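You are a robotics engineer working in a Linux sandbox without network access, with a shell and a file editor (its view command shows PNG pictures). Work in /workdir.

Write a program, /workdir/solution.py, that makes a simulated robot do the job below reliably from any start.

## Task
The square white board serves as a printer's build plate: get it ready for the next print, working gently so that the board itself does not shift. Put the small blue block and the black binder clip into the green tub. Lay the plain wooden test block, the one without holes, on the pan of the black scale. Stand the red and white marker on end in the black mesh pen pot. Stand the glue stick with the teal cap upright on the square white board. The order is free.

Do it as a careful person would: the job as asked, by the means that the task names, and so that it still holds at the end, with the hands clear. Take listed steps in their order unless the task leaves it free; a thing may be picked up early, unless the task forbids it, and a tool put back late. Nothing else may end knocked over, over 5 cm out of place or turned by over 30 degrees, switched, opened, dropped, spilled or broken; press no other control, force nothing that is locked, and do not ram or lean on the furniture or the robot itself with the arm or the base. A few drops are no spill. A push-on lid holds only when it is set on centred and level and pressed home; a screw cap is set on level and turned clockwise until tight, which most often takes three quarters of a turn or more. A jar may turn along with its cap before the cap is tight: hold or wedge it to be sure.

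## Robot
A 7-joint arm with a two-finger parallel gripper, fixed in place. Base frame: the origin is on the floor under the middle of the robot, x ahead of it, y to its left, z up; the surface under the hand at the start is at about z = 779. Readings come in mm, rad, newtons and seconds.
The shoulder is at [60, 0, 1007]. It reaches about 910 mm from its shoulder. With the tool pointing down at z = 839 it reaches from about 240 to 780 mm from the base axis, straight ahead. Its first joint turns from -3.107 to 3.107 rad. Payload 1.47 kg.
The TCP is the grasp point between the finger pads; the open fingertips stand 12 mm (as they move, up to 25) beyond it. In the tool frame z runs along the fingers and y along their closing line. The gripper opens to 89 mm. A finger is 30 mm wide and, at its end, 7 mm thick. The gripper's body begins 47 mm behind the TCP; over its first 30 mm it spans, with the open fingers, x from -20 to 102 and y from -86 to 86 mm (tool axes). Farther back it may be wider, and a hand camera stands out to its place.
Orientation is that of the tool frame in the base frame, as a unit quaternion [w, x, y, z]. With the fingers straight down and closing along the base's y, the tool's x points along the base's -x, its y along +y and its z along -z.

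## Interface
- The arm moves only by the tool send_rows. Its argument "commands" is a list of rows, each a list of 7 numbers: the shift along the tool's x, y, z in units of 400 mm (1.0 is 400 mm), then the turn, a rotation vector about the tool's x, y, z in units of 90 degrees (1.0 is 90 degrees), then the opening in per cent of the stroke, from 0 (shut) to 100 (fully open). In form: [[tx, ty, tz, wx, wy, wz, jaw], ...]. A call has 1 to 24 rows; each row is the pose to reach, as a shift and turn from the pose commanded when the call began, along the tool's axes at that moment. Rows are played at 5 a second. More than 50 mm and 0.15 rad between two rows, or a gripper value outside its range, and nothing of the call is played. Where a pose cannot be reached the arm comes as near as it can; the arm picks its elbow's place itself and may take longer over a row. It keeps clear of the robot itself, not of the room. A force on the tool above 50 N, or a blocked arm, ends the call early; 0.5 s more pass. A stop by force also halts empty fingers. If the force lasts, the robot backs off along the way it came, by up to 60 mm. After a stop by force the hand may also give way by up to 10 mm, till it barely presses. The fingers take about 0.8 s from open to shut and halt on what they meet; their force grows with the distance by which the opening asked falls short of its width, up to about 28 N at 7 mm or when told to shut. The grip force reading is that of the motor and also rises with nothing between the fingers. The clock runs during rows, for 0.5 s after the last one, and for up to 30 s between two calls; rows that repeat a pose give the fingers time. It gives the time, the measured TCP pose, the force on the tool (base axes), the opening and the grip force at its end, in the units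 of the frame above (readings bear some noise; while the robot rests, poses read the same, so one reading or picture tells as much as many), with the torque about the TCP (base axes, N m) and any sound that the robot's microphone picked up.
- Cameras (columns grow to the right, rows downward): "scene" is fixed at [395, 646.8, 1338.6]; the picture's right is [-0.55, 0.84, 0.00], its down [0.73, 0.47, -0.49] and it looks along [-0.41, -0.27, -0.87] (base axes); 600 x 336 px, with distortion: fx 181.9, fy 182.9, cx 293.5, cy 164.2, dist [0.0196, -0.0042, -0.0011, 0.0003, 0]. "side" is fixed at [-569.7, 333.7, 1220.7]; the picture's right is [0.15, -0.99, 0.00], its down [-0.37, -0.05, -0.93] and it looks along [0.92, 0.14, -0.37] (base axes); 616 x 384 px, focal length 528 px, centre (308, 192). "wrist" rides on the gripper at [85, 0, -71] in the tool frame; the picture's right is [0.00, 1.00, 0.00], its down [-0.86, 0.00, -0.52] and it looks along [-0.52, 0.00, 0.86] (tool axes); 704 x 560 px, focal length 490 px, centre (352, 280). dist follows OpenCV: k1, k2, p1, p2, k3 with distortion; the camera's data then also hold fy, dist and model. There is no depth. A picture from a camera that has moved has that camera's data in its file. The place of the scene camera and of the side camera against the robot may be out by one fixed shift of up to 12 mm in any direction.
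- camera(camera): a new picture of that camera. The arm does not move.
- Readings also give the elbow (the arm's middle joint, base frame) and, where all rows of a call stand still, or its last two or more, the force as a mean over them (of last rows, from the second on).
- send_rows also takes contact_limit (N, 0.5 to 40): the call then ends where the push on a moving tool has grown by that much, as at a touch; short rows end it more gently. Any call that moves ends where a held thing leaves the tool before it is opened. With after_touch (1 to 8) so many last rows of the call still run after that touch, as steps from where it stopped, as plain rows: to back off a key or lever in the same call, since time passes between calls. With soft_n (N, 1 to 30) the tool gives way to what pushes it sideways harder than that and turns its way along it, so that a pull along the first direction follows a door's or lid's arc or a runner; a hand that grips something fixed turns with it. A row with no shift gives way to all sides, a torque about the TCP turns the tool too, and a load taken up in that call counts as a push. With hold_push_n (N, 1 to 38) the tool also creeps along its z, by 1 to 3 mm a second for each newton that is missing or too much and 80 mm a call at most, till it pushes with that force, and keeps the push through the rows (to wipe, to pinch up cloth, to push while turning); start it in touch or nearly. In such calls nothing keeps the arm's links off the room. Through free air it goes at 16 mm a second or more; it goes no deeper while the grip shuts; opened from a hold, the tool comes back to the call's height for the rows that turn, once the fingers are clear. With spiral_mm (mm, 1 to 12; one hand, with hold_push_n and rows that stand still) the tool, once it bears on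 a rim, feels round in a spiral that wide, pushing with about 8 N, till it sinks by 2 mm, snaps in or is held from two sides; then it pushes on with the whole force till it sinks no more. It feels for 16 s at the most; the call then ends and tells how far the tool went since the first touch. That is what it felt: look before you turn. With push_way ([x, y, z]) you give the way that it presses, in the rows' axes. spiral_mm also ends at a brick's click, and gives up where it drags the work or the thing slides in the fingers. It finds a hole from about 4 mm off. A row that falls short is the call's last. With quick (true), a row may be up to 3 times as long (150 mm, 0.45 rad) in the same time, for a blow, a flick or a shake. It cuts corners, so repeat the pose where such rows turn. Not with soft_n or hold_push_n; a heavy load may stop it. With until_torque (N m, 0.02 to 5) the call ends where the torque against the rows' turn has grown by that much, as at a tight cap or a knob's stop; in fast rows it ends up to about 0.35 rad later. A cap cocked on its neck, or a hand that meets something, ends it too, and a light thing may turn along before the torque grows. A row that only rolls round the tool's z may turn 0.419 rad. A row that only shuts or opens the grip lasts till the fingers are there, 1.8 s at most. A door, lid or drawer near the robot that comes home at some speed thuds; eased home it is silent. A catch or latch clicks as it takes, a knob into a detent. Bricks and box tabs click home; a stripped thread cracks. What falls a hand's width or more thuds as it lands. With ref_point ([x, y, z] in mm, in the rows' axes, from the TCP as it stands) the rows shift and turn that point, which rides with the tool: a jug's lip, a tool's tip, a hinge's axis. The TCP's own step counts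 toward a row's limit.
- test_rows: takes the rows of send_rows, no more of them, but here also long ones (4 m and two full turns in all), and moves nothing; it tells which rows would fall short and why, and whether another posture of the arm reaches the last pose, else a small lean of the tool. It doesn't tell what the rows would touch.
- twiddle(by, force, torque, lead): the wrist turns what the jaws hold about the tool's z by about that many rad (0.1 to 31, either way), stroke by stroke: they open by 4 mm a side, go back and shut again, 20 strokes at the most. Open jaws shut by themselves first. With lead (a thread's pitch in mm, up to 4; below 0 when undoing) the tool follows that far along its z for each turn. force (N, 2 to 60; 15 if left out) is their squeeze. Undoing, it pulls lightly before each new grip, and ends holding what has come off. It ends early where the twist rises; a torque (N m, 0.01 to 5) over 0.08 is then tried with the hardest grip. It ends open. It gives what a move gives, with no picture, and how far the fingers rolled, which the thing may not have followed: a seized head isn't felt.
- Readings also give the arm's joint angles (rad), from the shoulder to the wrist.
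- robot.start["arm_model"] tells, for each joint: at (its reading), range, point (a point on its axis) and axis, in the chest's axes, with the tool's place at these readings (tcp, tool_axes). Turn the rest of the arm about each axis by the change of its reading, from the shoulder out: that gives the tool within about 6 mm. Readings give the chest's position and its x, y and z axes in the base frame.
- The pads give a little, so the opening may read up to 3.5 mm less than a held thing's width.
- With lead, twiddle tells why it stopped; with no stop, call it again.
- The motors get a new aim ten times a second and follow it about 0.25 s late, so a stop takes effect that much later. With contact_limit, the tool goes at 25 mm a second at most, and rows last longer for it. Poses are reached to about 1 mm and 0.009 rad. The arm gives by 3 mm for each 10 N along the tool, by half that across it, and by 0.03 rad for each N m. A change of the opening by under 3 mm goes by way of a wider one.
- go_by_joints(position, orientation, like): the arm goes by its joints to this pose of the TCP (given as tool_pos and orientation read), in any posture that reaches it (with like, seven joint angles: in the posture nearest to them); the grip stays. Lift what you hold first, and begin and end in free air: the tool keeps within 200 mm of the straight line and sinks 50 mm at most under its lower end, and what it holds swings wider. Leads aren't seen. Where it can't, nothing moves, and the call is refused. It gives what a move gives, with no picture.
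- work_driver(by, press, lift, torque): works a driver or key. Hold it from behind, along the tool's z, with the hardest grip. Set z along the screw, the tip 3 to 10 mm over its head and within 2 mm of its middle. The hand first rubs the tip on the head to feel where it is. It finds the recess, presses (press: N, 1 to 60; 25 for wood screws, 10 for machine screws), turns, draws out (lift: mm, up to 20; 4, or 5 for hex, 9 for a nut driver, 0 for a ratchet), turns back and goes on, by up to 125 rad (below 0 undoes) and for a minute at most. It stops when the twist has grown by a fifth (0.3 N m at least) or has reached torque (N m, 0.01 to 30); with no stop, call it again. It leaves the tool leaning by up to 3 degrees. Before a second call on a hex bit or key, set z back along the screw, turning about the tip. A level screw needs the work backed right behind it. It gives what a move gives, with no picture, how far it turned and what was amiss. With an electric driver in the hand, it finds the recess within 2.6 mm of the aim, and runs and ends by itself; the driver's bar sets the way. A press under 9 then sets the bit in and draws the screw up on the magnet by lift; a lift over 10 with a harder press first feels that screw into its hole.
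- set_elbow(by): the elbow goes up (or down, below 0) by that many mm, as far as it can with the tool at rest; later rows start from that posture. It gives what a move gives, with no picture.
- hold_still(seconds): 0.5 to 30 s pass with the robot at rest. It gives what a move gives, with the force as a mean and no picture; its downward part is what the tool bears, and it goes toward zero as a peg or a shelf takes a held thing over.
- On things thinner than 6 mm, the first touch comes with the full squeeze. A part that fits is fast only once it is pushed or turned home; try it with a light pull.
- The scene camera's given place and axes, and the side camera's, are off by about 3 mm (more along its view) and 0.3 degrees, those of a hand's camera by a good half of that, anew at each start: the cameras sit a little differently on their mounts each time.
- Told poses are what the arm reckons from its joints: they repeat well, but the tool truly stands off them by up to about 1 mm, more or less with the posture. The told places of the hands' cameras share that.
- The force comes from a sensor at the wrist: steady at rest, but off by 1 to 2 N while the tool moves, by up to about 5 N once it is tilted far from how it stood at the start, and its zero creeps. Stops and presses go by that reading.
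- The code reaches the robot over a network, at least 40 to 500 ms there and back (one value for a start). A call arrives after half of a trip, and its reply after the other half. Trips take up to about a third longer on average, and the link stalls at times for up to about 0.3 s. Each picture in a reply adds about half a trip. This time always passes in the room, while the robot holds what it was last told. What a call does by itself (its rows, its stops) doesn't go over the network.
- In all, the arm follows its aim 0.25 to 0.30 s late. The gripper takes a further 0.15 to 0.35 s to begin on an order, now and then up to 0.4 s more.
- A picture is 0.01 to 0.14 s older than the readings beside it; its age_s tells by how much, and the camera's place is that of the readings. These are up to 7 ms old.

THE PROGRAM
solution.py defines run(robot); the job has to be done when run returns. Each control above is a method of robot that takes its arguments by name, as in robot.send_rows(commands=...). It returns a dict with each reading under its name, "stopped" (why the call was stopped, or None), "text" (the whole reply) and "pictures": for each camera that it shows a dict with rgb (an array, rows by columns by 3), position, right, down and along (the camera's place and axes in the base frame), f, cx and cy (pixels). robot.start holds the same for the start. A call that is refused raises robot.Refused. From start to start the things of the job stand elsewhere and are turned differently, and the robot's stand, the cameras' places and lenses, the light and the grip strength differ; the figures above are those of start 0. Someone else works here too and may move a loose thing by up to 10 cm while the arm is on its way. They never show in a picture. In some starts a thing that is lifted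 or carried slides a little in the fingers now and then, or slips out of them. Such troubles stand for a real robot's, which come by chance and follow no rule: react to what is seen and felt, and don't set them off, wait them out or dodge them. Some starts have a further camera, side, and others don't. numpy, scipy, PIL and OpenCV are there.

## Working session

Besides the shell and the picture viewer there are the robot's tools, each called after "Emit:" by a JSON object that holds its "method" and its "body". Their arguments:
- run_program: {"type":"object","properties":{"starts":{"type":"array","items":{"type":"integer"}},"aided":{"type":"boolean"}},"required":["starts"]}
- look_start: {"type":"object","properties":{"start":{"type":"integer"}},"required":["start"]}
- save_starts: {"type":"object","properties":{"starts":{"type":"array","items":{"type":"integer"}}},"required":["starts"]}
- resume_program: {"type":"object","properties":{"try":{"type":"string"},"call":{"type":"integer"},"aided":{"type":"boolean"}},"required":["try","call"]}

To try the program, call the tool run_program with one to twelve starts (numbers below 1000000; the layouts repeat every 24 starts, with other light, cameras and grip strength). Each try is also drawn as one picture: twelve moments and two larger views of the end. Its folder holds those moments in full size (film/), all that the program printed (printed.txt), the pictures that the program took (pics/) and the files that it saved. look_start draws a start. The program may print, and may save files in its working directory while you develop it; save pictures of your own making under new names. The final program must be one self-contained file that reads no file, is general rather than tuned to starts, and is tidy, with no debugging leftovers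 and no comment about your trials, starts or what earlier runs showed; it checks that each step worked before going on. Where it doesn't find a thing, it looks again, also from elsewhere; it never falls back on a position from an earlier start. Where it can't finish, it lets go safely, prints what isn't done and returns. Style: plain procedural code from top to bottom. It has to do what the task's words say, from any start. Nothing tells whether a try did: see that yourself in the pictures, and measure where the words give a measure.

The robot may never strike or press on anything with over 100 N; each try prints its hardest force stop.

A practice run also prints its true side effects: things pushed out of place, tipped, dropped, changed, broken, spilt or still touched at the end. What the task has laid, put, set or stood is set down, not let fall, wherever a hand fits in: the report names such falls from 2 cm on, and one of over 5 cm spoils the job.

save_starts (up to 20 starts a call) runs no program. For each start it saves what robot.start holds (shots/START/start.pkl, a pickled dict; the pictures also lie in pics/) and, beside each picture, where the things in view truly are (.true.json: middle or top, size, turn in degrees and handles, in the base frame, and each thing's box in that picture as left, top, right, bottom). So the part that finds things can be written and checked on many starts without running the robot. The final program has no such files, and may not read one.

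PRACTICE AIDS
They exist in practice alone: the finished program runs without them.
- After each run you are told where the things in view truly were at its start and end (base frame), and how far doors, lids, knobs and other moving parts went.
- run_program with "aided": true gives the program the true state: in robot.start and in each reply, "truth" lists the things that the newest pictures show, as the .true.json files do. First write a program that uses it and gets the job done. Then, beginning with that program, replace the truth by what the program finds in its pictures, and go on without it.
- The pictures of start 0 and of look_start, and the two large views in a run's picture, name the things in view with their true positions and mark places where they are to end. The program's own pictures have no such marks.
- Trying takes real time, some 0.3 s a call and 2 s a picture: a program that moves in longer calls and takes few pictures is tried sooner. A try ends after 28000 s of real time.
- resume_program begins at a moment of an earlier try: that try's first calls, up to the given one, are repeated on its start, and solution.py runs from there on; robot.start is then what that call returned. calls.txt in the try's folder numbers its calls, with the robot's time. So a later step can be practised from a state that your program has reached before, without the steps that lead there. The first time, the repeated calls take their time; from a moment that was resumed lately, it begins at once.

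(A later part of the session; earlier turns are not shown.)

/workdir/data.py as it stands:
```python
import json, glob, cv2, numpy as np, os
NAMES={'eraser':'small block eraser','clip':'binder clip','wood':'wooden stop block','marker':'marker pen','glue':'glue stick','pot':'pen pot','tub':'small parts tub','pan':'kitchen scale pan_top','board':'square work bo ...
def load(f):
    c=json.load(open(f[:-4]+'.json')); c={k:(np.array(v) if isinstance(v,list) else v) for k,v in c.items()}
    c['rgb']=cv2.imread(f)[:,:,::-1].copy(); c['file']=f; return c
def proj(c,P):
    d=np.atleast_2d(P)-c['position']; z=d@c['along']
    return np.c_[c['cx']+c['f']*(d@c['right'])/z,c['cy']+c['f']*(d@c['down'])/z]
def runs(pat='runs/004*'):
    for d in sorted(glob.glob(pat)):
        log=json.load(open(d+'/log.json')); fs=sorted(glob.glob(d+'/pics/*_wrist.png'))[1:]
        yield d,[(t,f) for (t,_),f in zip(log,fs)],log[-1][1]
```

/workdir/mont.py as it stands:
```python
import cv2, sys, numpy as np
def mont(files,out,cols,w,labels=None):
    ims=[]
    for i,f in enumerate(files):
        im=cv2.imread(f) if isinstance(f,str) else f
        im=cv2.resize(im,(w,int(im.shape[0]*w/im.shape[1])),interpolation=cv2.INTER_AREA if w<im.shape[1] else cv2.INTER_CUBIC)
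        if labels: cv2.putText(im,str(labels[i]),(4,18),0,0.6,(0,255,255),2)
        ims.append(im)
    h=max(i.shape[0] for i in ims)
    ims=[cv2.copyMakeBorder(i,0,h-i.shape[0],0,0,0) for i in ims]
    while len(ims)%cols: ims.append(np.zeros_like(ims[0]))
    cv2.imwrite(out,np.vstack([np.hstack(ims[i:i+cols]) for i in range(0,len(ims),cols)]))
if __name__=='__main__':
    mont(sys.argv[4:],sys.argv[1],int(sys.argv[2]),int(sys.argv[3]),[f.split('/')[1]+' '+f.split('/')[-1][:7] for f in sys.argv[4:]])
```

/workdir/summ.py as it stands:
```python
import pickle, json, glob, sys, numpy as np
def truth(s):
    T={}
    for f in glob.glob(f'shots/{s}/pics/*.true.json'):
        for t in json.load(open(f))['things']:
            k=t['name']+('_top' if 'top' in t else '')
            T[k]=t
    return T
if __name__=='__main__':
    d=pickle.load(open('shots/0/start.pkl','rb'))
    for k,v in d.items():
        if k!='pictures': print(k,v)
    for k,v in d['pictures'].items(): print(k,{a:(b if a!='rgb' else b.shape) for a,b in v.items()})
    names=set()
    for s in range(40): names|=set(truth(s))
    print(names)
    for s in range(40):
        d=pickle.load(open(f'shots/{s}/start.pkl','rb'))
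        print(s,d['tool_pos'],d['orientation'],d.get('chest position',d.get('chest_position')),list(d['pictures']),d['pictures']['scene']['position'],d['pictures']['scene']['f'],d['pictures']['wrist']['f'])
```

View /workdir/v/a.jpg

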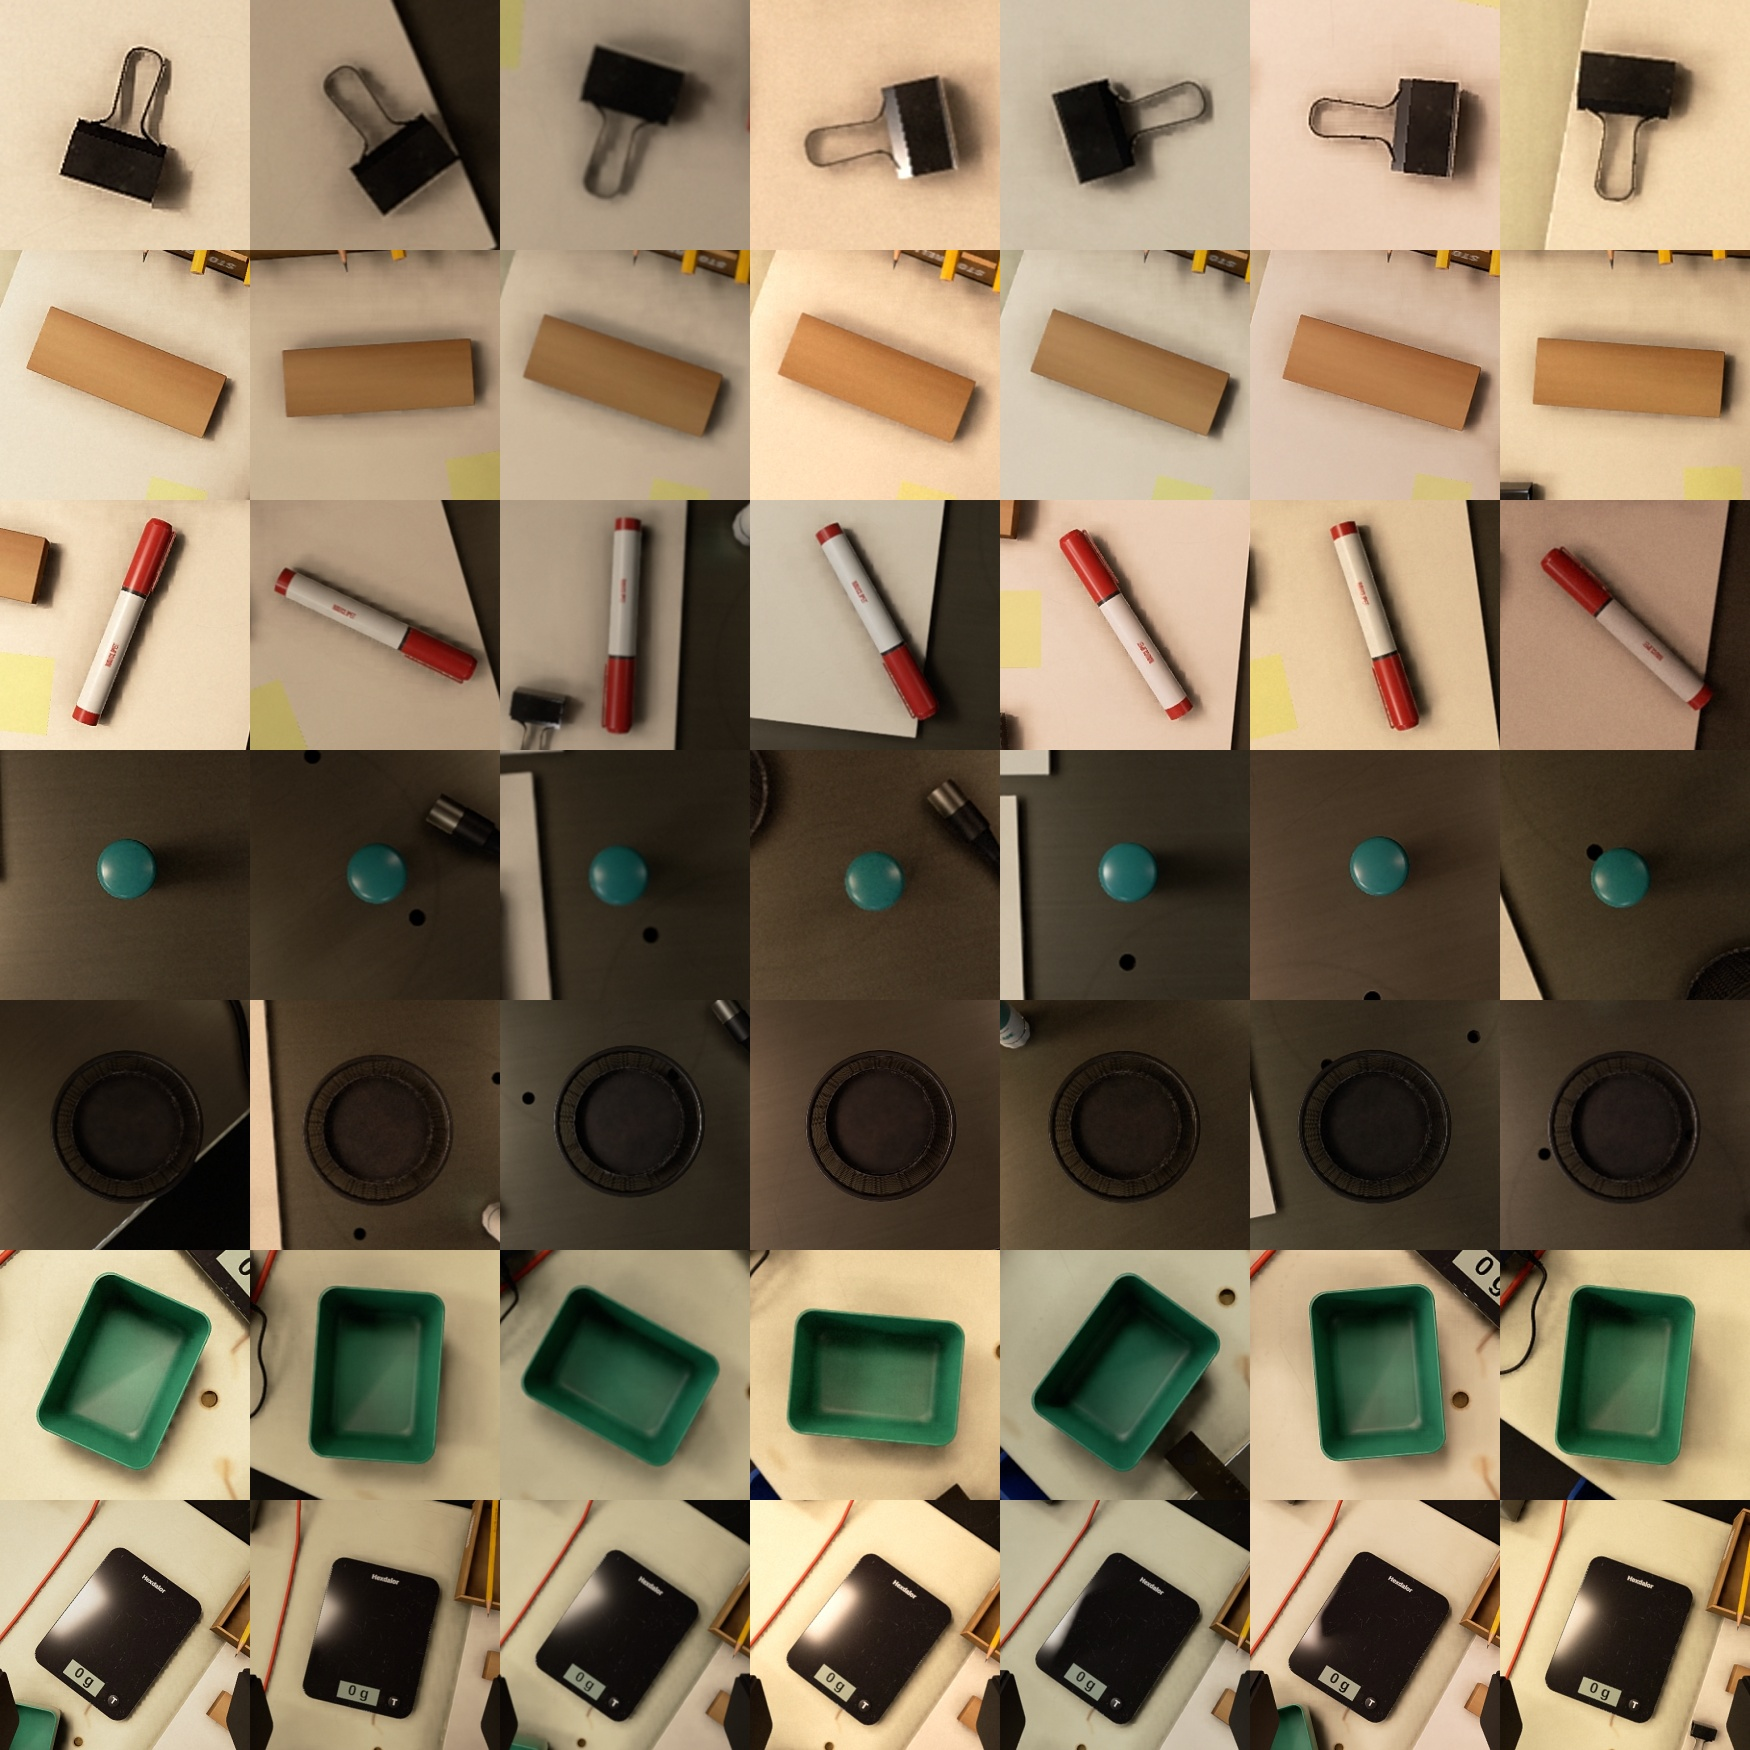

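```bash
cd /workdir; python3 -c "import matplotlib" 2>&1 | tail -1
python3 - <<'E'
from data import *
from collections import defaultdict
st=defaultdict(list); 
for d,fs,T in runs():
    def P(k,l):
        t=T[NAMES[k]] if k in NAMES else T[k]; a=np.radians(t['yaw']); c=np.array(t.get('centre',t.get('top')))
        return c+[l[0]*np.cos(a)-l[1]*np.sin(a),l[0]*np.sin(a)+l[1]*np.cos(a),l[2]]
    pts={'board':P('board',(-50,-125,3)),'board2':P('board',(-20,120,3)),'eraser':P('eraser',(0,0,4)),'wood':P('wood',(0,0,8)),'wood2':P('wood',(30,15,8)),'capA':P('marker',(45,0,8)),'capB':P('marker',(-45,0,8)),'glue':P('glue',(0,0,40)),'tub':P('tub',(0,0,0)),'tubw':P('tub',(50,0,20)),'pot':P('pot',(0,0,-45)),'pan':P('pan',(40,0,0)),'clipA':P('clip',(0,18,3)),'clipB':P('clip',(0,-18,3)),'note':P('sticky note',(0,0,0)),'cream':P('board',(-420,0,-22)),'steel':P('board',(380,60,-3))}
    loc=defaultdict(list)
    for t,f in fs:
        c=load(f); im=cv2.GaussianBlur(c['rgb'].astype(np.float32),(0,0),1)
        for k,p in pts.items():
            u,v=proj(c,p)[0]
            if 5<u<700 and 5<v<555 and (v<360 or 190<u<510): loc[k].append(im[int(v),int(u)])
    w=np.median(loc['board'],0); print(d,w.round(),np.min(loc['board'],0).round(),np.max(loc['board'],0).round())
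    for k in loc:
        for x in loc[k]:
            y=x/w*200; st[k].append([np.log((x[0]+10)/(x[1]+10)),np.log((x[2]+10)/(x[1]+10)),x[1],np.log((y[0]+10)/(y[1]+10)),np.log((y[2]+10)/(y[1]+10)),y[1]])
np.set_printoptions(suppress=True,precision=2,linewidth=200)
for k,v in st.items(): print(f'{k:7}',len(v),*[np.percentile(np.array(v)[:,i],[1,50,99]).round(0 if i%3==2 else 2) for i in range(6)])
E
```

```text
ModuleNotFoundError: No module named 'matplotlib'
runs/004_start48 [243. 226. 199.] [228. 214. 188.] [255. 242. 216.]
runs/004_start49 [205. 182. 150.] [193. 173. 143.] [214. 190. 157.]
runs/004_start50 [202. 182. 155.] [193. 174. 147.] [214. 192. 162.]
runs/004_start51 [254. 220. 183.] [236. 205. 170.] [255. 231. 194.]
runs/004_start52 [202. 189. 169.] [196. 184. 164.] [213. 201. 182.]
runs/004_start53 [241. 212. 187.] [237. 210. 186.] [251. 222. 198.]
runs/004_start54 [233. 207. 167.] [218. 189. 149.] [254. 223. 181.]
runs/004_start55 [191. 156. 128.] [173. 141. 115.] [203. 164. 135.]
runs/004_start56 [212. 186. 155.] [199. 175. 145.] [228. 199. 165.]
runs/004_start57 [201. 182. 155.] [195. 178. 152.] [210. 190. 162.]
runs/004_start58 [230. 225. 206.] [222. 219. 204.] [235. 229. 210.]
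runs/004_start59 [205. 179. 157.] [191. 166. 144.] [220. 191. 166.]
board   64 [0.01 0.12 0.2 ] [-0.21 -0.15 -0.07] [144. 191. 235.] [-0.03 -0.    0.02] [-0.02  0.    0.02] [182. 200. 215.]
board2  77 [0.04 0.13 0.24] [-0.23 -0.16 -0.09] [125. 180. 228.] [-0.02  0.02  0.05] [-0.04 -0.02  0.01] [160. 183. 217.]
eraser  77 [-0.31 -0.23 -0.14] [0.12 0.17 0.23] [103. 141. 186.] [-0.4  -0.35 -0.27] [0.24 0.34 0.36] [131. 150. 167.]
wood    85 [0.24 0.33 0.44] [-0.58 -0.47 -0.37] [ 83. 118. 166.] [0.19 0.23 0.26] [-0.39 -0.34 -0.27] [103. 123. 147.]
wood2   79 [0.31 0.4  0.51] [-0.7  -0.54 -0.4 ] [ 65.  90. 140.] [0.25 0.3  0.35] [-0.55 -0.42 -0.27] [ 78.  94. 126.]
tub     50 [-0.92 -0.48 -0.12] [-0.37 -0.29 -0.21] [ 50.  94. 157.] [-1.01 -0.58 -0.21] [-0.25 -0.16 -0.08] [ 54.  99. 139.]
tubw    47 [-1.25 -0.88 -0.03] [-0.62 -0.37 -0.19] [  9.  76. 132.] [-1.3  -0.95 -0.18] [-0.49 -0.25 -0.05] [  9.  76. 129.]
pan     56 [-0.01  0.2   0.37] [-0.19 -0.06  0.04] [  5.  20. 238.] [-0.07  0.13  0.31] [-0.05  0.03  0.12] [  7.  19. 252.]
cream   35 [0.   0.09 0.18] [-0.25 -0.22 -0.11] [152. 204. 245.] [-0.04 -0.02 -0.01] [-0.07 -0.06 -0.02] [189. 207. 232.]
capA    65 [0.43 1.37 1.67] [-0.31 -0.19 -0.05] [ 11.  28. 119.] [0.34 1.3  1.57] [-0.21 -0.11  0.06] [ 14.  29. 122.]
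capB    76 [0.03 0.09 0.2 ] [-0.16 -0.1  -0.05] [106. 171. 223.] [-0.04 -0.01  0.03] [-0.    0.05  0.07] [133. 173. 213.]
glue    43 [-1.07 -0.91 -0.64] [-0.14 -0.08 -0.03] [58. 78. 97.] [-1.16 -0.99 -0.77] [0.   0.06 0.11] [65. 76. 99.]
pot     52 [0.13 0.22 0.35] [-0.24 -0.15 -0.08] [ 9. 22. 59.] [0.06 0.15 0.24] [-0.11 -0.05  0.02] [11. 23. 54.]
clipA   82 [0.09 0.15 0.27] [-0.25 -0.18 -0.12] [ 55. 130. 192.] [0.01 0.05 0.1 ] [-0.12 -0.03  0.01] [ 69. 137. 183.]
clipB   80 [0.05 0.17 0.34] [-0.3  -0.14 -0.02] [  6.  18. 217.] [-0.04  0.1   0.26] [-0.21 -0.05  0.09] [  7.  18. 206.]
note    92 [0.01 0.09 0.18] [-0.52 -0.46 -0.33] [146. 193. 236.] [-0.03 -0.02 -0.01] [-0.33 -0.31 -0.25] [178. 200. 215.]
steel   48 [0.06 0.18 0.31] [-0.36 -0.27 -0.14] [ 25.  47. 205.] [-0.02  0.09  0.16] [-0.24 -0.17 -0.  ] [ 28.  45. 221.]
```

```bash
cd /workdir; mkdir -p src; cat > src/a_geom.py <<'E'
"""Clear the white build plate and stand the glue stick on it.

Everything is found with the wrist camera.  Lengths are in mm, angles in rad,
and a pose is a 4 x 4 matrix in the base frame.  `job` is a dict that holds the
robot, its latest readings and the poses of the things seen so far.
"""
import itertools

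import cv2
import numpy as np
from scipy.optimize import least_squares
from scipy.spatial.transform import Rotation

DEG = np.pi / 180
SHOULDER = np.array([60.0, 0.0, 1007.0])
CAMERA = np.array([85.0, 0.0, -71.0])       # in the tool frame
CAMERA_LEAN = 31 * DEG

DESK_Z = 779.0                              # the steel plate under the board
BENCH_Z = DESK_Z - 19                       # the bench under the steel plate
BOARD_Z = DESK_Z + 6
BOARD_SIDE = 305.0
TUB_FLOOR, POT_FLOOR, PAN_TOP = 7.0, 4.0, 18.0
POT_RADIUS, POT_HEIGHT = 40.0, 98.0

LABELS = {
    "block": "the blue block is not in the green tub",
    "clip": "the binder clip is not in the green tub",
    "wood": "the wooden block is not on the scale",
    "marker": "the marker is not in the pen pot",
    "glue": "the glue stick is not standing on the board",
}


# ---------------------------------------------------------------- geometry

def pose(position=(0, 0, 0), yaw=0.0, pitch=0.0, roll=0.0):
    matrix = np.eye(4)
    matrix[:3, :3] = Rotation.from_euler("ZYX", [yaw, pitch, roll]).as_matrix()
    matrix[:3, 3] = position
    return matrix


def hand_pose(position, heading, lean=0.0, roll=0.0):
    """Fingers down, the camera's side towards `heading`, the tips leaning that way."""
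    return pose(position, heading, -lean, np.pi + roll)


def apply(matrix, points):
    return np.asarray(points, float) @ matrix[:3, :3].T + matrix[:3, 3]


def local(matrix, points):
    return (np.asarray(points, float) - matrix[:3, 3]) @ matrix[:3, :3]


def raised(matrix, height):
    return pose((0, 0, height)) @ matrix


def wrap(angle):
    return (angle + np.pi) % (2 * np.pi) - np.pi


def direction(angle):
    return np.array([np.cos(angle), np.sin(angle), 0.0])


def bearing(vector):
    return np.arctan2(vector[1], vector[0])


def turn_between(a, b):
    """Rotation vector from pose a to pose b, in a's axes."""
    return Rotation.from_matrix(a[:3, :3].T @ b[:3, :3]).as_rotvec()


def loop(length, width, z, corner=0.0):
    """Points round a level rectangle with rounded corners."""
    angles = (np.arange(24) + 0.5) * 15 * DEG
    units = np.c_[np.cos(angles), np.sin(angles)]
    points = np.sign(units) * [length / 2 - corner, width / 2 - corner] + corner * units
    sides = [np.linspace(a, b, 1 + int(np.linalg.norm(b - a) / 8), endpoint=False)
             for a, b in zip(points, np.roll(points, -1, 0))]
    points = np.unique(np.vstack(sides), axis=0)
    return np.c_[points, np.full(len(points), float(z))]


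def box(length, width, height, corner=0.0):
    return np.vstack([loop(length, width, z, corner) for z in (0, height)])


def lathe(*rings):
    """Points of a round body, from (radius, z) pairs."""
    return np.vstack([loop(2 * radius, 2 * radius, z, radius) for radius, z in rings])


# Each thing as it stands, with the origin in the middle of its foot.  The
# fingers close along its y.  The clip's origin is under its body.
CLIP_BODY = np.array([[x, y, z] for y in (-16, 16) for x, z in ((-10, 1), (-8, 16), (4, 11), (10, 3))])
MARKER_CAP = lathe((9.3, 88), (9.3, 130), (7, 135))
MARKER_TAIL = lathe((8, 0), (8, 8.5))
GLUE_CAP = lathe((12.3, 57), (12.3, 93), (8, 97))
SHAPES = {
    "block": box(30, 17, 9, 2),
    "clip": np.vstack([box(20, 32, 16), box(32, 14, 8) + [26, 0, 0]]),
    "wood": box(118, 42, 16),
    "marker": lathe(*[(9, z) for z in np.linspace(0, 135, 12)]),
    "glue": lathe(*[(12.3, z) for z in np.linspace(0, 97, 9)]),
    "tub": np.vstack([loop(100 + 15 * k, 70 + 15 * k, 55 * k, 12) for k in np.linspace(0, 1, 6)]),
    "pot": lathe(*[(POT_RADIUS, z) for z in np.linspace(0, POT_HEIGHT, 5)]),
    "scale": np.vstack([loop(170, 220, z, 20) for z in (4, PAN_TOP)]),
}
UPRIGHT = np.eye(4)
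LYING = {"marker": pose((-67.5, 0, 9), pitch=np.pi / 2), "glue": pose((-48.5, 0, 12.3), pitch=np.pi / 2)}

E
cat > src/b_vision.py <<'E'

# ------------------------------------------------------------------ vision

def project(picture, points):
    offsets = np.asarray(points, float) - picture["position"]
    depth = np.maximum(offsets @ picture["along"], 1.0)[..., None]
    flat = np.stack([offsets @ picture["right"], offsets @ picture["down"]], -1)
    return flat * picture["f"] / depth + [picture["cx"], picture["cy"]]


def on_level(picture, pixels, z):
    """Where the rays through these pixels meet the level z."""
    flat = (np.asarray(pixels, float) - [picture["cx"], picture["cy"]]) / picture["f"]
    rays = picture["along"] + flat @ np.array([picture["right"], picture["down"]])
    return picture["position"] + rays * (z - picture["position"][2]) / np.minimum(rays[..., 2:], -0.01)


def level_grid(centre, z, half, cell):
    steps = np.arange(-half, half + cell / 2, cell)
    x, y = np.meshgrid(centre[0] + steps, centre[1] + steps)
    return np.stack([x, y, np.full(x.shape, z)], -1)


def sample(picture, image, grid):
    """The image at the grid's points, and which of them the camera sees."""
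    pixels = np.clip(project(picture, grid), -9, 9999).astype(np.float32)
    seen = cv2.remap(picture["free"], pixels, None, cv2.INTER_NEAREST) > 0
    return cv2.remap(image, pixels, None, cv2.INTER_LINEAR, borderMode=cv2.BORDER_REPLICATE), seen


def silhouette(picture, points):
    mask = np.zeros(picture["rgb"].shape[:2], np.uint8)
    pixels = np.clip(project(picture, points), -9999, 9999).round().astype(np.int32)
    return cv2.fillConvexPoly(mask, cv2.convexHull(pixels), 1)


def disc(size):
    return cv2.getStructuringElement(cv2.MORPH_ELLIPSE, (int(size) | 1,) * 2)


def develop(picture, white):
    """Add log brightness, redness and blueness, with `white` taken as neutral."""
    smooth = cv2.GaussianBlur(picture["rgb"].astype(np.float32), (0, 0), 0.8)
    logs = np.log(smooth * np.float32(200 / white) + 10)
    picture["light"] = logs.mean(2)
    picture["red"] = logs[..., 0] - logs[..., 1]
    picture["blue"] = logs[..., 2] - logs[..., 1]


def colour_masks(picture, name):
    """Masks of the thing's telling colour, from the usual threshold to others."""
    red, blue, light = picture["red"], picture["blue"], picture["light"]
    if name == "block":
        masks = [(blue > t) & (red < -0.1) & (red > -0.85) & (light > 3.7) for t in (0.17, 0.1)]
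    elif name == "wood":
        masks = [(red > 0.3 * t) & (red - blue > t) & (light > 3.7) for t in (0.36, 0.46, 0.58)]
    elif name == "marker":
        masks = [(red > t) & (blue > -0.4) for t in (0.6, 0.85)]
    elif name == "glue":
        masks = [(red < -t) & (blue > -0.07) & (blue < 0.25) for t in (0.45, 0.3)]
    elif name == "tub":
        masks = [(red < -t) & (blue < 0.05) for t in (0.3, 0.15)]
    elif name == "scale":
        masks = [light < t for t in (4.2, 3.9, 4.6)]
    else:
        span = 40 * picture["f"] / (picture["position"][2] - BOARD_Z)
        ground = cv2.morphologyEx(cv2.convertScaleAbs(light, alpha=40), cv2.MORPH_CLOSE, disc(span)) / 40
        masks = [(ground - light > t) & (light < 4.4) & (np.abs(red - 0.1) < 0.35) for t in (1.25, 1.6, 0.9, 0.4)]
        masks = [cv2.morphologyEx(np.uint8(mask), cv2.MORPH_OPEN, disc(span / 6)) for mask in masks]
    return [cv2.morphologyEx(np.uint8(mask) & picture["free"], cv2.MORPH_OPEN, disc(3)) for mask in masks]


def blobs(picture, name, z, smallest, largest, solid=0.75):
    """Outlines of the patches of the thing's colour whose length at level z is in range."""
    found = []
    for mask in colour_masks(picture, name):
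        for contour in cv2.findContours(mask, cv2.RETR_LIST, cv2.CHAIN_APPROX_SIMPLE)[0]:
            hull = cv2.convexHull(contour)
            if -cv2.contourArea(contour, True) < max(20, solid * cv2.contourArea(hull)):
                continue
            footprint = np.float32(on_level(picture, hull[:, 0], z)[:, :2])
            if smallest < max(cv2.minAreaRect(footprint)[1]) < largest:
                found.append(hull[:, 0].astype(float))
    return found


COMPASS = np.array([direction(angle)[:2] for angle in np.arange(32) * np.pi / 16]).T


def fit_outlines(picture, parts, z, rest=UPRIGHT):
    """Slide and turn a thing on level z till its parts, (points, outline) pairs, fit.

    Gives the mean misfit in mm and the pose.
    """
    wanted = np.concatenate([(outline @ COMPASS).max(0) + 0.5 for _, outline in parts])
    middle = apply(rest, parts[0][0]).mean(0)
    spot = on_level(picture, (parts[0][1].min(0) + parts[0][1].max(0)) / 2, z + middle[2])
    scale = (spot - picture["position"]) @ picture["along"] / picture["f"]

    def placed(v):
        return pose((v[0], v[1], z), v[2]) @ rest

    def misfit(v):
        at = placed(v)
        shown = [(project(picture, apply(at, points)) @ COMPASS).max(0) for points, _ in parts]
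        return (np.concatenate(shown) - wanted) * scale

    guesses = [[*(spot - apply(pose(yaw=yaw), middle))[:2], yaw] for yaw in np.arange(12) * 30 * DEG]
    guess = min(guesses, key=lambda v: np.abs(misfit(v)).sum())
    fit = least_squares(misfit, guess, loss="soft_l1", x_scale=[1, 1, 0.03], max_nfev=20)
    return np.abs(fit.fun).mean(), placed(fit.x)


def edge_field(light, seen):
    """Brightness gradients, with all clear edges counting about alike."""
    smooth = cv2.GaussianBlur(light, (0, 0), 1.0)
    field = np.stack([cv2.Sobel(smooth, cv2.CV_32F, 1, 0), cv2.Sobel(smooth, cv2.CV_32F, 0, 1)]) / 8
    return field / (np.hypot(*field) + 0.02) * cv2.erode(np.uint8(seen), disc(5))


def edge_match(field, outline):
    """For each cell, how well a bright shape with this outline (in cells) fits there."""
    half = int(np.abs(outline).max()) + 3
    shape = np.zeros((2 * half + 1,) * 2, np.uint8)
    cv2.fillConvexPoly(shape, cv2.convexHull(np.int32((outline + half) * 16)), 255, cv2.LINE_AA, 4)
    kernels = [cv2.Sobel(shape, cv2.CV_32F, 1, 0), cv2.Sobel(shape, cv2.CV_32F, 0, 1)]
    match = sum(cv2.filter2D(f, -1, k, borderType=cv2.BORDER_CONSTANT) for f, k in zip(field, kernels))
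    return match / np.hypot(*kernels).sum()


def detect_board(pictures):
    """The bright square of the board's size in a mosaic of the pictures."""
    cell = 3.0
    grid = level_grid((350, 150), BOARD_Z, 780, cell)
    total, count = np.zeros((2, *grid.shape[:2]), np.float32)
    for picture in pictures:
        light, seen = sample(picture, picture["light"], grid)
        total += light * seen
        count += seen
    light = total / np.maximum(count, 1)
    field = edge_field(light, count > 0)
    bright = np.float32(light > np.percentile(light[count > 0], 95) - 0.5)
    inside = disc(BOARD_SIDE / cell)
    filled = cv2.filter2D(bright, -1, inside / inside.sum())
    best, board = 0.35, None
    for yaw in np.arange(0, 90, 1.5) * DEG:
        outline = apply(pose(yaw=yaw), loop(BOARD_SIDE, BOARD_SIDE, 0))[:, :2] / cell
        score = edge_match(field, outline) * np.minimum(filled / 0.75, 1)
        if score.max() > best:
            best, board = score.max(), pose(grid.reshape(-1, 3)[score.argmax()], yaw)
    return board


def detect_pot(picture, z):
    """The pot shows as two dark circles, its foot and its rim."""
    cell = 1.5
    centre = on_level(picture, (picture["cx"], picture["cy"]), z + POT_HEIGHT / 2)
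    score = 0
    for radius, height in ((POT_RADIUS - 2, 4), (POT_RADIUS, POT_HEIGHT - 2)):
        grid = level_grid(centre, z + height, 400, cell)
        field = edge_field(*sample(picture, picture["light"], grid))
        score = score - edge_match(field, COMPASS.T * radius / cell) / 2
    x, y, _ = grid.reshape(-1, 3)[score.argmax()]
    return [(0.3 / max(score.max(), 0.01), pose((x, y, z)))]


def detect_clip(picture, z):
    """The clip's black body, turned so that its x points along the wire handles."""
    found = []
    span = 5 * picture["f"] / (picture["position"][2] - z)
    lines = sum(cv2.morphologyEx(picture["light"], way, disc(span)) for way in (cv2.MORPH_BLACKHAT,))
    for outline in blobs(picture, "clip", z + 10, 22, 48):
        misfit, at = fit_outlines(picture, [(CLIP_BODY, outline)], z)
        options = [at, at @ pose(yaw=np.pi)]
        wire = []
        for option in options:
            across = sample(picture, lines, apply(option, level_grid((27, 0), 4, 11, 1.0)))[0]
            wire.append(np.median(np.minimum(across[:11].max(0), across[12:].max(0))))
        found.append((misfit / 2.5 + 0.5 * (max(wire) < 0.06), options[int(np.argmax(wire))]))
    return found


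def detect_marker(picture, z):
    """The lying marker, from its long red cap and its short red tail."""
    found = []
    tails = blobs(picture, "marker", z + 9, 9, 24)
    for cap, tail in itertools.product(blobs(picture, "marker", z + 9, 35, 60, 0.6), tails):
        ends = on_level(picture, [cap.mean(0), tail.mean(0)], z + 9)
        if 85 < np.linalg.norm(ends[0] - ends[1]) < 130:
            misfit, at = fit_outlines(picture, [(MARKER_CAP, cap), (MARKER_TAIL, tail)], z, LYING["marker"])
            found.append((misfit / 3, at))
    return found


def detect_glue(picture, z):
    """The glue stick from its cap; a lying one has its white body beside the cap."""
    found = []
    for cap in blobs(picture, "glue", z + 50, 18, 75):
        misfit, at = fit_outlines(picture, [(GLUE_CAP, cap)], z)
        found.append((misfit / 1.5, at))
        misfit, at = fit_outlines(picture, [(GLUE_CAP, cap)], z, LYING["glue"])
        options = [at, at @ pose((0, 0, 154), roll=np.pi)]
        body = []
        for option in options:
            strips = apply(option, [[(0, y, s) for s in range(4, 52, 2)] for y in (-19, -6, 0, 6, 19)])
            blue = np.median(sample(picture, picture["blue"], strips)[0], axis=1)
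            body.append(blue[1:4].mean())
        found.append((misfit / 1.5, options[int(np.argmax(body))]))
    return found


def detect_scale(picture, z):
    """The scale, turned so that its y points from the display to the pan."""
    found = []
    for outline in blobs(picture, "scale", z + PAN_TOP, 190, 260, 0.55):
        misfit, at = fit_outlines(picture, [(SHAPES["scale"], outline)], z)
        options = [at, at @ pose(yaw=np.pi)]
        display = []
        for option in options:
            strips = apply(option, [[(x, y, PAN_TOP) for x in range(-24, 25, 2)] for y in (-90, -76, -56)])
            light = np.median(sample(picture, picture["light"], strips)[0], axis=1)
            display.append(light[:2].mean() - light[2])
        found.append((misfit / 4, options[int(np.argmax(display))]))
    return found


def detect(picture, name, z):
    """Poses in which the thing may rest on level z, as (doubt, pose), the likeliest first."""
    special = {"pot": detect_pot, "clip": detect_clip, "marker": detect_marker,
               "glue": detect_glue, "scale": detect_scale}
    if name in special:
        found = special[name](picture, z)
    else:
        found = []
        length, _, height = np.ptp(SHAPES[name], axis=0)
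        for outline in blobs(picture, name, z + height, 0.7 * length, 1.5 * length):
            misfit, at = fit_outlines(picture, [(SHAPES[name], outline)], z)
            found.append((misfit / (1.5 + length / 80), at))
    return sorted((item for item in found if item[0] < LIMIT), key=lambda item: item[0])

LIMIT = 1
E
cat > evalv.py <<'E'
from data import *
import sys,time
exec(open('src/a_geom.py').read()+open('src/b_vision.py').read())
LIMIT=1.6
def tip(w): return 12+np.sqrt(55**2-(w/2-9)**2)-42.04
def prep(f,white):
    c=load(f); x=-.857*c['down']-.515*c['along']; z=-.515*c['down']+.857*c['along']
    T=np.eye(4); T[:3,:3]=np.c_[x,c['right'],z]; T[:3,3]=c['position']-T[:3,:3]@CAMERA
    m=np.zeros((560,704),np.uint8); w=89;t=tip(w)
    for s in (-1,1):
        for xx,y1,z0,z1 in ((15,7,t-20,t),(15,15,t-42,t-20),(18,40,-47,t-42)):
            m|=silhouette(c,apply(T,list(itertools.product((-xx,xx),(s*w/2,s*(w/2+y1)),(z0,z1)))))
    c['free']=1-cv2.dilate(m,disc(25)); develop(c,white); return c
def true_pose(T,name):
    t=T[NAMES[{'block':'eraser','scale':'pan'}.get(name,name)]]; c=t.get('centre',t.get('top')); a=t['yaw']*DEG
    z=t['foot_top_z'][0] if 'foot_top_z' in t else 760
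    P=pose((c[0],c[1],z),a)
    if name=='clip': P=P@pose((0,-16,0),np.pi/2)
    if name=='scale': P=P@pose((0,-18,0))
    if name=='marker': P=P@LYING['marker']
    return P,z
if __name__=='__main__':
  from collections import defaultdict
  R=defaultdict(list); F=defaultdict(list); tm=defaultdict(list); miss=defaultdict(list); cnt=defaultdict(list)
  names=sys.argv[1:] or ['board','block','clip','wood','marker','glue','tub','pot','scale']
  for d,fs,T in runs():
    pics=[prep(f,np.full(3,200.)) for t,f in fs]
    B=true_pose(T,'board')[0]; B[2,3]=785
    if 'board' in names:
        t0=time.time(); b=detect_board(pics[:9]); print(d,'board',np.round(b[:2,3]-B[:2,3],1),round(wrap(4*(bearing(b[:,0])-bearing(B[:,0])))/4/DEG,1),round(time.time()-t0,1))
    g=apply(B,level_grid((0,0),0,130,10)); s=[sample(p,p['rgb'],g) for p in pics[:9]]
    white=np.median(np.vstack([a[b] for a,b in s]),0)
    for p in pics: develop(p,white)
    for name in names:
        if name=='board': continue
        P,z=true_pose(T,name); n=0
        for (tag,f),p in zip(fs,pics):
            t0=time.time(); c=detect(p,name,z); tm[name].append(time.time()-t0)
            own=tag==NAMES[{'block':'eraser','scale':'pan'}.get(name,name)]
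            good=[x for x in c if np.linalg.norm(x[1][:3,3]-P[:3,3])<20]; bad=[x for x in c if np.linalg.norm(x[1][:3,3]-P[:3,3])>=20]
            if good:
                s,at=good[0]; ax=2 if name=='marker' else 0
                a=bearing(at[:,ax])-bearing(P[:,ax]); a=wrap(2*a)/2 if name in('block','wood','tub') else (0 if name in('glue','pot') else wrap(a))
                R[name,own].append([s,np.linalg.norm(at[:2,3]-P[:2,3]),abs(a)/DEG]); n+=tag=='survey' and s<1
                if abs(a)>1 and s<1: print('flip',name,f,own,round(s,2))
            elif own: miss[name].append(f)
            if bad: F[name].append((round(bad[0][0],2),f[9:-10],local(B,bad[0][1][:3,3])[:2].round().tolist()))
        cnt[name].append(int(n))
  np.set_printoptions(suppress=True,precision=2,linewidth=200)
  for name in names:
    if name=='board': continue
    print('==',name,'time',np.mean(tm[name]).round(2),'miss',miss[name],'survey hits',cnt[name])
    for own in (True,False):
        v=np.array(R[name,own]); v=v if own else v[v[:,0]<1]; print('  ',own,len(v),*[np.percentile(v[:,i],[50,90,100]) for i in range(3)])
    print('   false',len(F[name]),[(float(a),b,c) for a,b,c in sorted(F[name])[:4]])
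E
python3 evalv.py
```

```text
runs/004_start48 board [2. 5.] -1.0 1.2
runs/004_start49 board [-2. -1.] -1.0 1.1
runs/004_start50 board [-4.  4.] -1.0 1.1
runs/004_start51 board [-4. -4.] -1.0 1.1
runs/004_start52 board [-3.  0.] -1.0 1.1
runs/004_start53 board [-3. -1.] -1.0 1.1
runs/004_start54 board [-3.  1.] -1.0 1.1
runs/004_start55 board [-1. -1.] -1.0 1.1
runs/004_start56 board [-1.  2.] 0.5 1.1
runs/004_start57 board [-1.  1.] -1.0 1.1
runs/004_start58 board [-1.  1.] -1.0 1.1
runs/004_start59 board [-4. -1.] -1.0 1.1
== block time 0.01 miss [] survey hits [4, 4, 3, 4, 4, 3, 3, 4, 4, 3, 3, 4]
   True 12 [0.1  0.2  0.25] [1.2  2.78 3.09] [0.29 0.41 0.72]
   False 66 [0.45 0.67 0.95] [2.05 3.87 5.15] [1.21 2.97 4.12]
   false 10 [(0.82, 'start54/pics/031', [-312.0, 19.0]), (1.23, 'start51/pics/005', [374.0, 115.0]), (1.28, 'start53/pics/019', [-266.0, 16.0]), (1.28, 'start53/pics/030', [-254.0, -29.0])]
== clip time 0.09 miss [] survey hits [3, 3, 3, 1, 3, 1, 4, 3, 3, 2, 3, 2]
   True 12 [0.38 0.76 0.96] [2.97 3.84 4.07] [1.21 3.24 6.72]
   False 53 [0.45 0.67 0.91] [3.04 4.7  7.91] [ 2.45  7.13 11.1 ]
   false 177 [(0.46, 'start54/pics/005', [21.0, 338.0]), (0.5, 'start54/pics/007', [1.0, 339.0]), (0.5, 'start56/pics/009', [780.0, -71.0]), (0.56, 'start54/pics/035', [60.0, 186.0])]
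== wood time 0.01 miss [] survey hits [4, 2, 2, 4, 2, 2, 2, 4, 4, 2, 2, 4]
   True 12 [0.4  0.46 0.54] [1.28 2.74 3.28] [0.09 0.29 0.4 ]
   False 58 [0.54 0.76 0.98] [1.96 4.21 5.77] [0.27 0.73 1.9 ]
   false 2 [(1.51, 'start59/pics/040', [70.0, 210.0]), (1.52, 'start56/pics/019', [-110.0, -203.0])]
== marker time 0.01 miss ['runs/004_start50/pics/035_wrist.png', 'runs/004_start52/pics/035_wrist.png'] survey hits [2, 1, 1, 2, 2, 2, 1, 3, 3, 3, 2, 1]
   True 9 [0.36 0.66 0.7 ] [1.83 3.11 3.17] [0.54 0.94 1.2 ]
   False 35 [0.55 0.84 0.96] [2.55 4.87 7.22] [0.38 1.58 1.86]
   false 1 [(1.49, 'start55/pics/021', [-412.0, -316.0])]
== glue time 0.01 miss [] survey hits [1, 2, 3, 2, 1, 1, 3, 1, 2, 2, 2, 2]
   True 12 [0.19 0.28 0.59] [1.7  3.05 3.62] [0. 0. 0.]
   False 26 [0.3  0.7  0.88] [2.46 3.96 4.98] [0. 0. 0.]
   false 20 [(0.35, 'start54/pics/019', [190.0, -93.0]), (0.41, 'start59/pics/005', [245.0, 172.0]), (0.49, 'start49/pics/007', [275.0, -19.0]), (0.54, 'start59/pics/040', [273.0, 135.0])]
== tub time 0.0 miss [] survey hits [2, 3, 2, 2, 2, 1, 3, 2, 1, 3, 3, 2]
   True 12 [0.09 0.18 0.27] [1.13 3.06 3.24] [0.22 0.35 0.6 ]
   False 26 [0.15 0.3  0.83] [1.84 3.7  4.68] [0.22 0.65 1.58]
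   false 0 []
== pot time 0.07 miss [] survey hits [3, 3, 1, 2, 3, 2, 4, 2, 1, 2, 1, 3]
   True 7 [0.46 0.49 0.49] [2.51 4.02 4.25] [0. 0. 0.]
   False 34 [0.59 0.82 0.89] [2.95 5.92 8.33] [0. 0. 0.]
   false 155 [(0.5899999737739563, 'start54/pics/005', [-233.0, 2.0]), (0.5899999737739563, 'start54/pics/014', [185.0, -587.0]), (0.5899999737739563, 'start54/pics/021', [-256.0, -353.0]), (0.6100000143051147, 'start59/pics/014', [396.0, -485.0])]
== scale time 0.01 miss [] survey hits [1, 1, 1, 1, 1, 1, 0, 1, 1, 1, 1, 1]
   True 12 [0.31 0.33 0.33] [2.25 4.13 5.37] [0.23 0.46 0.5 ]
   False 11 [0.28 0.36 0.51] [2.13 3.8  5.92] [0.34 0.63 0.86]
   false 0 []
```

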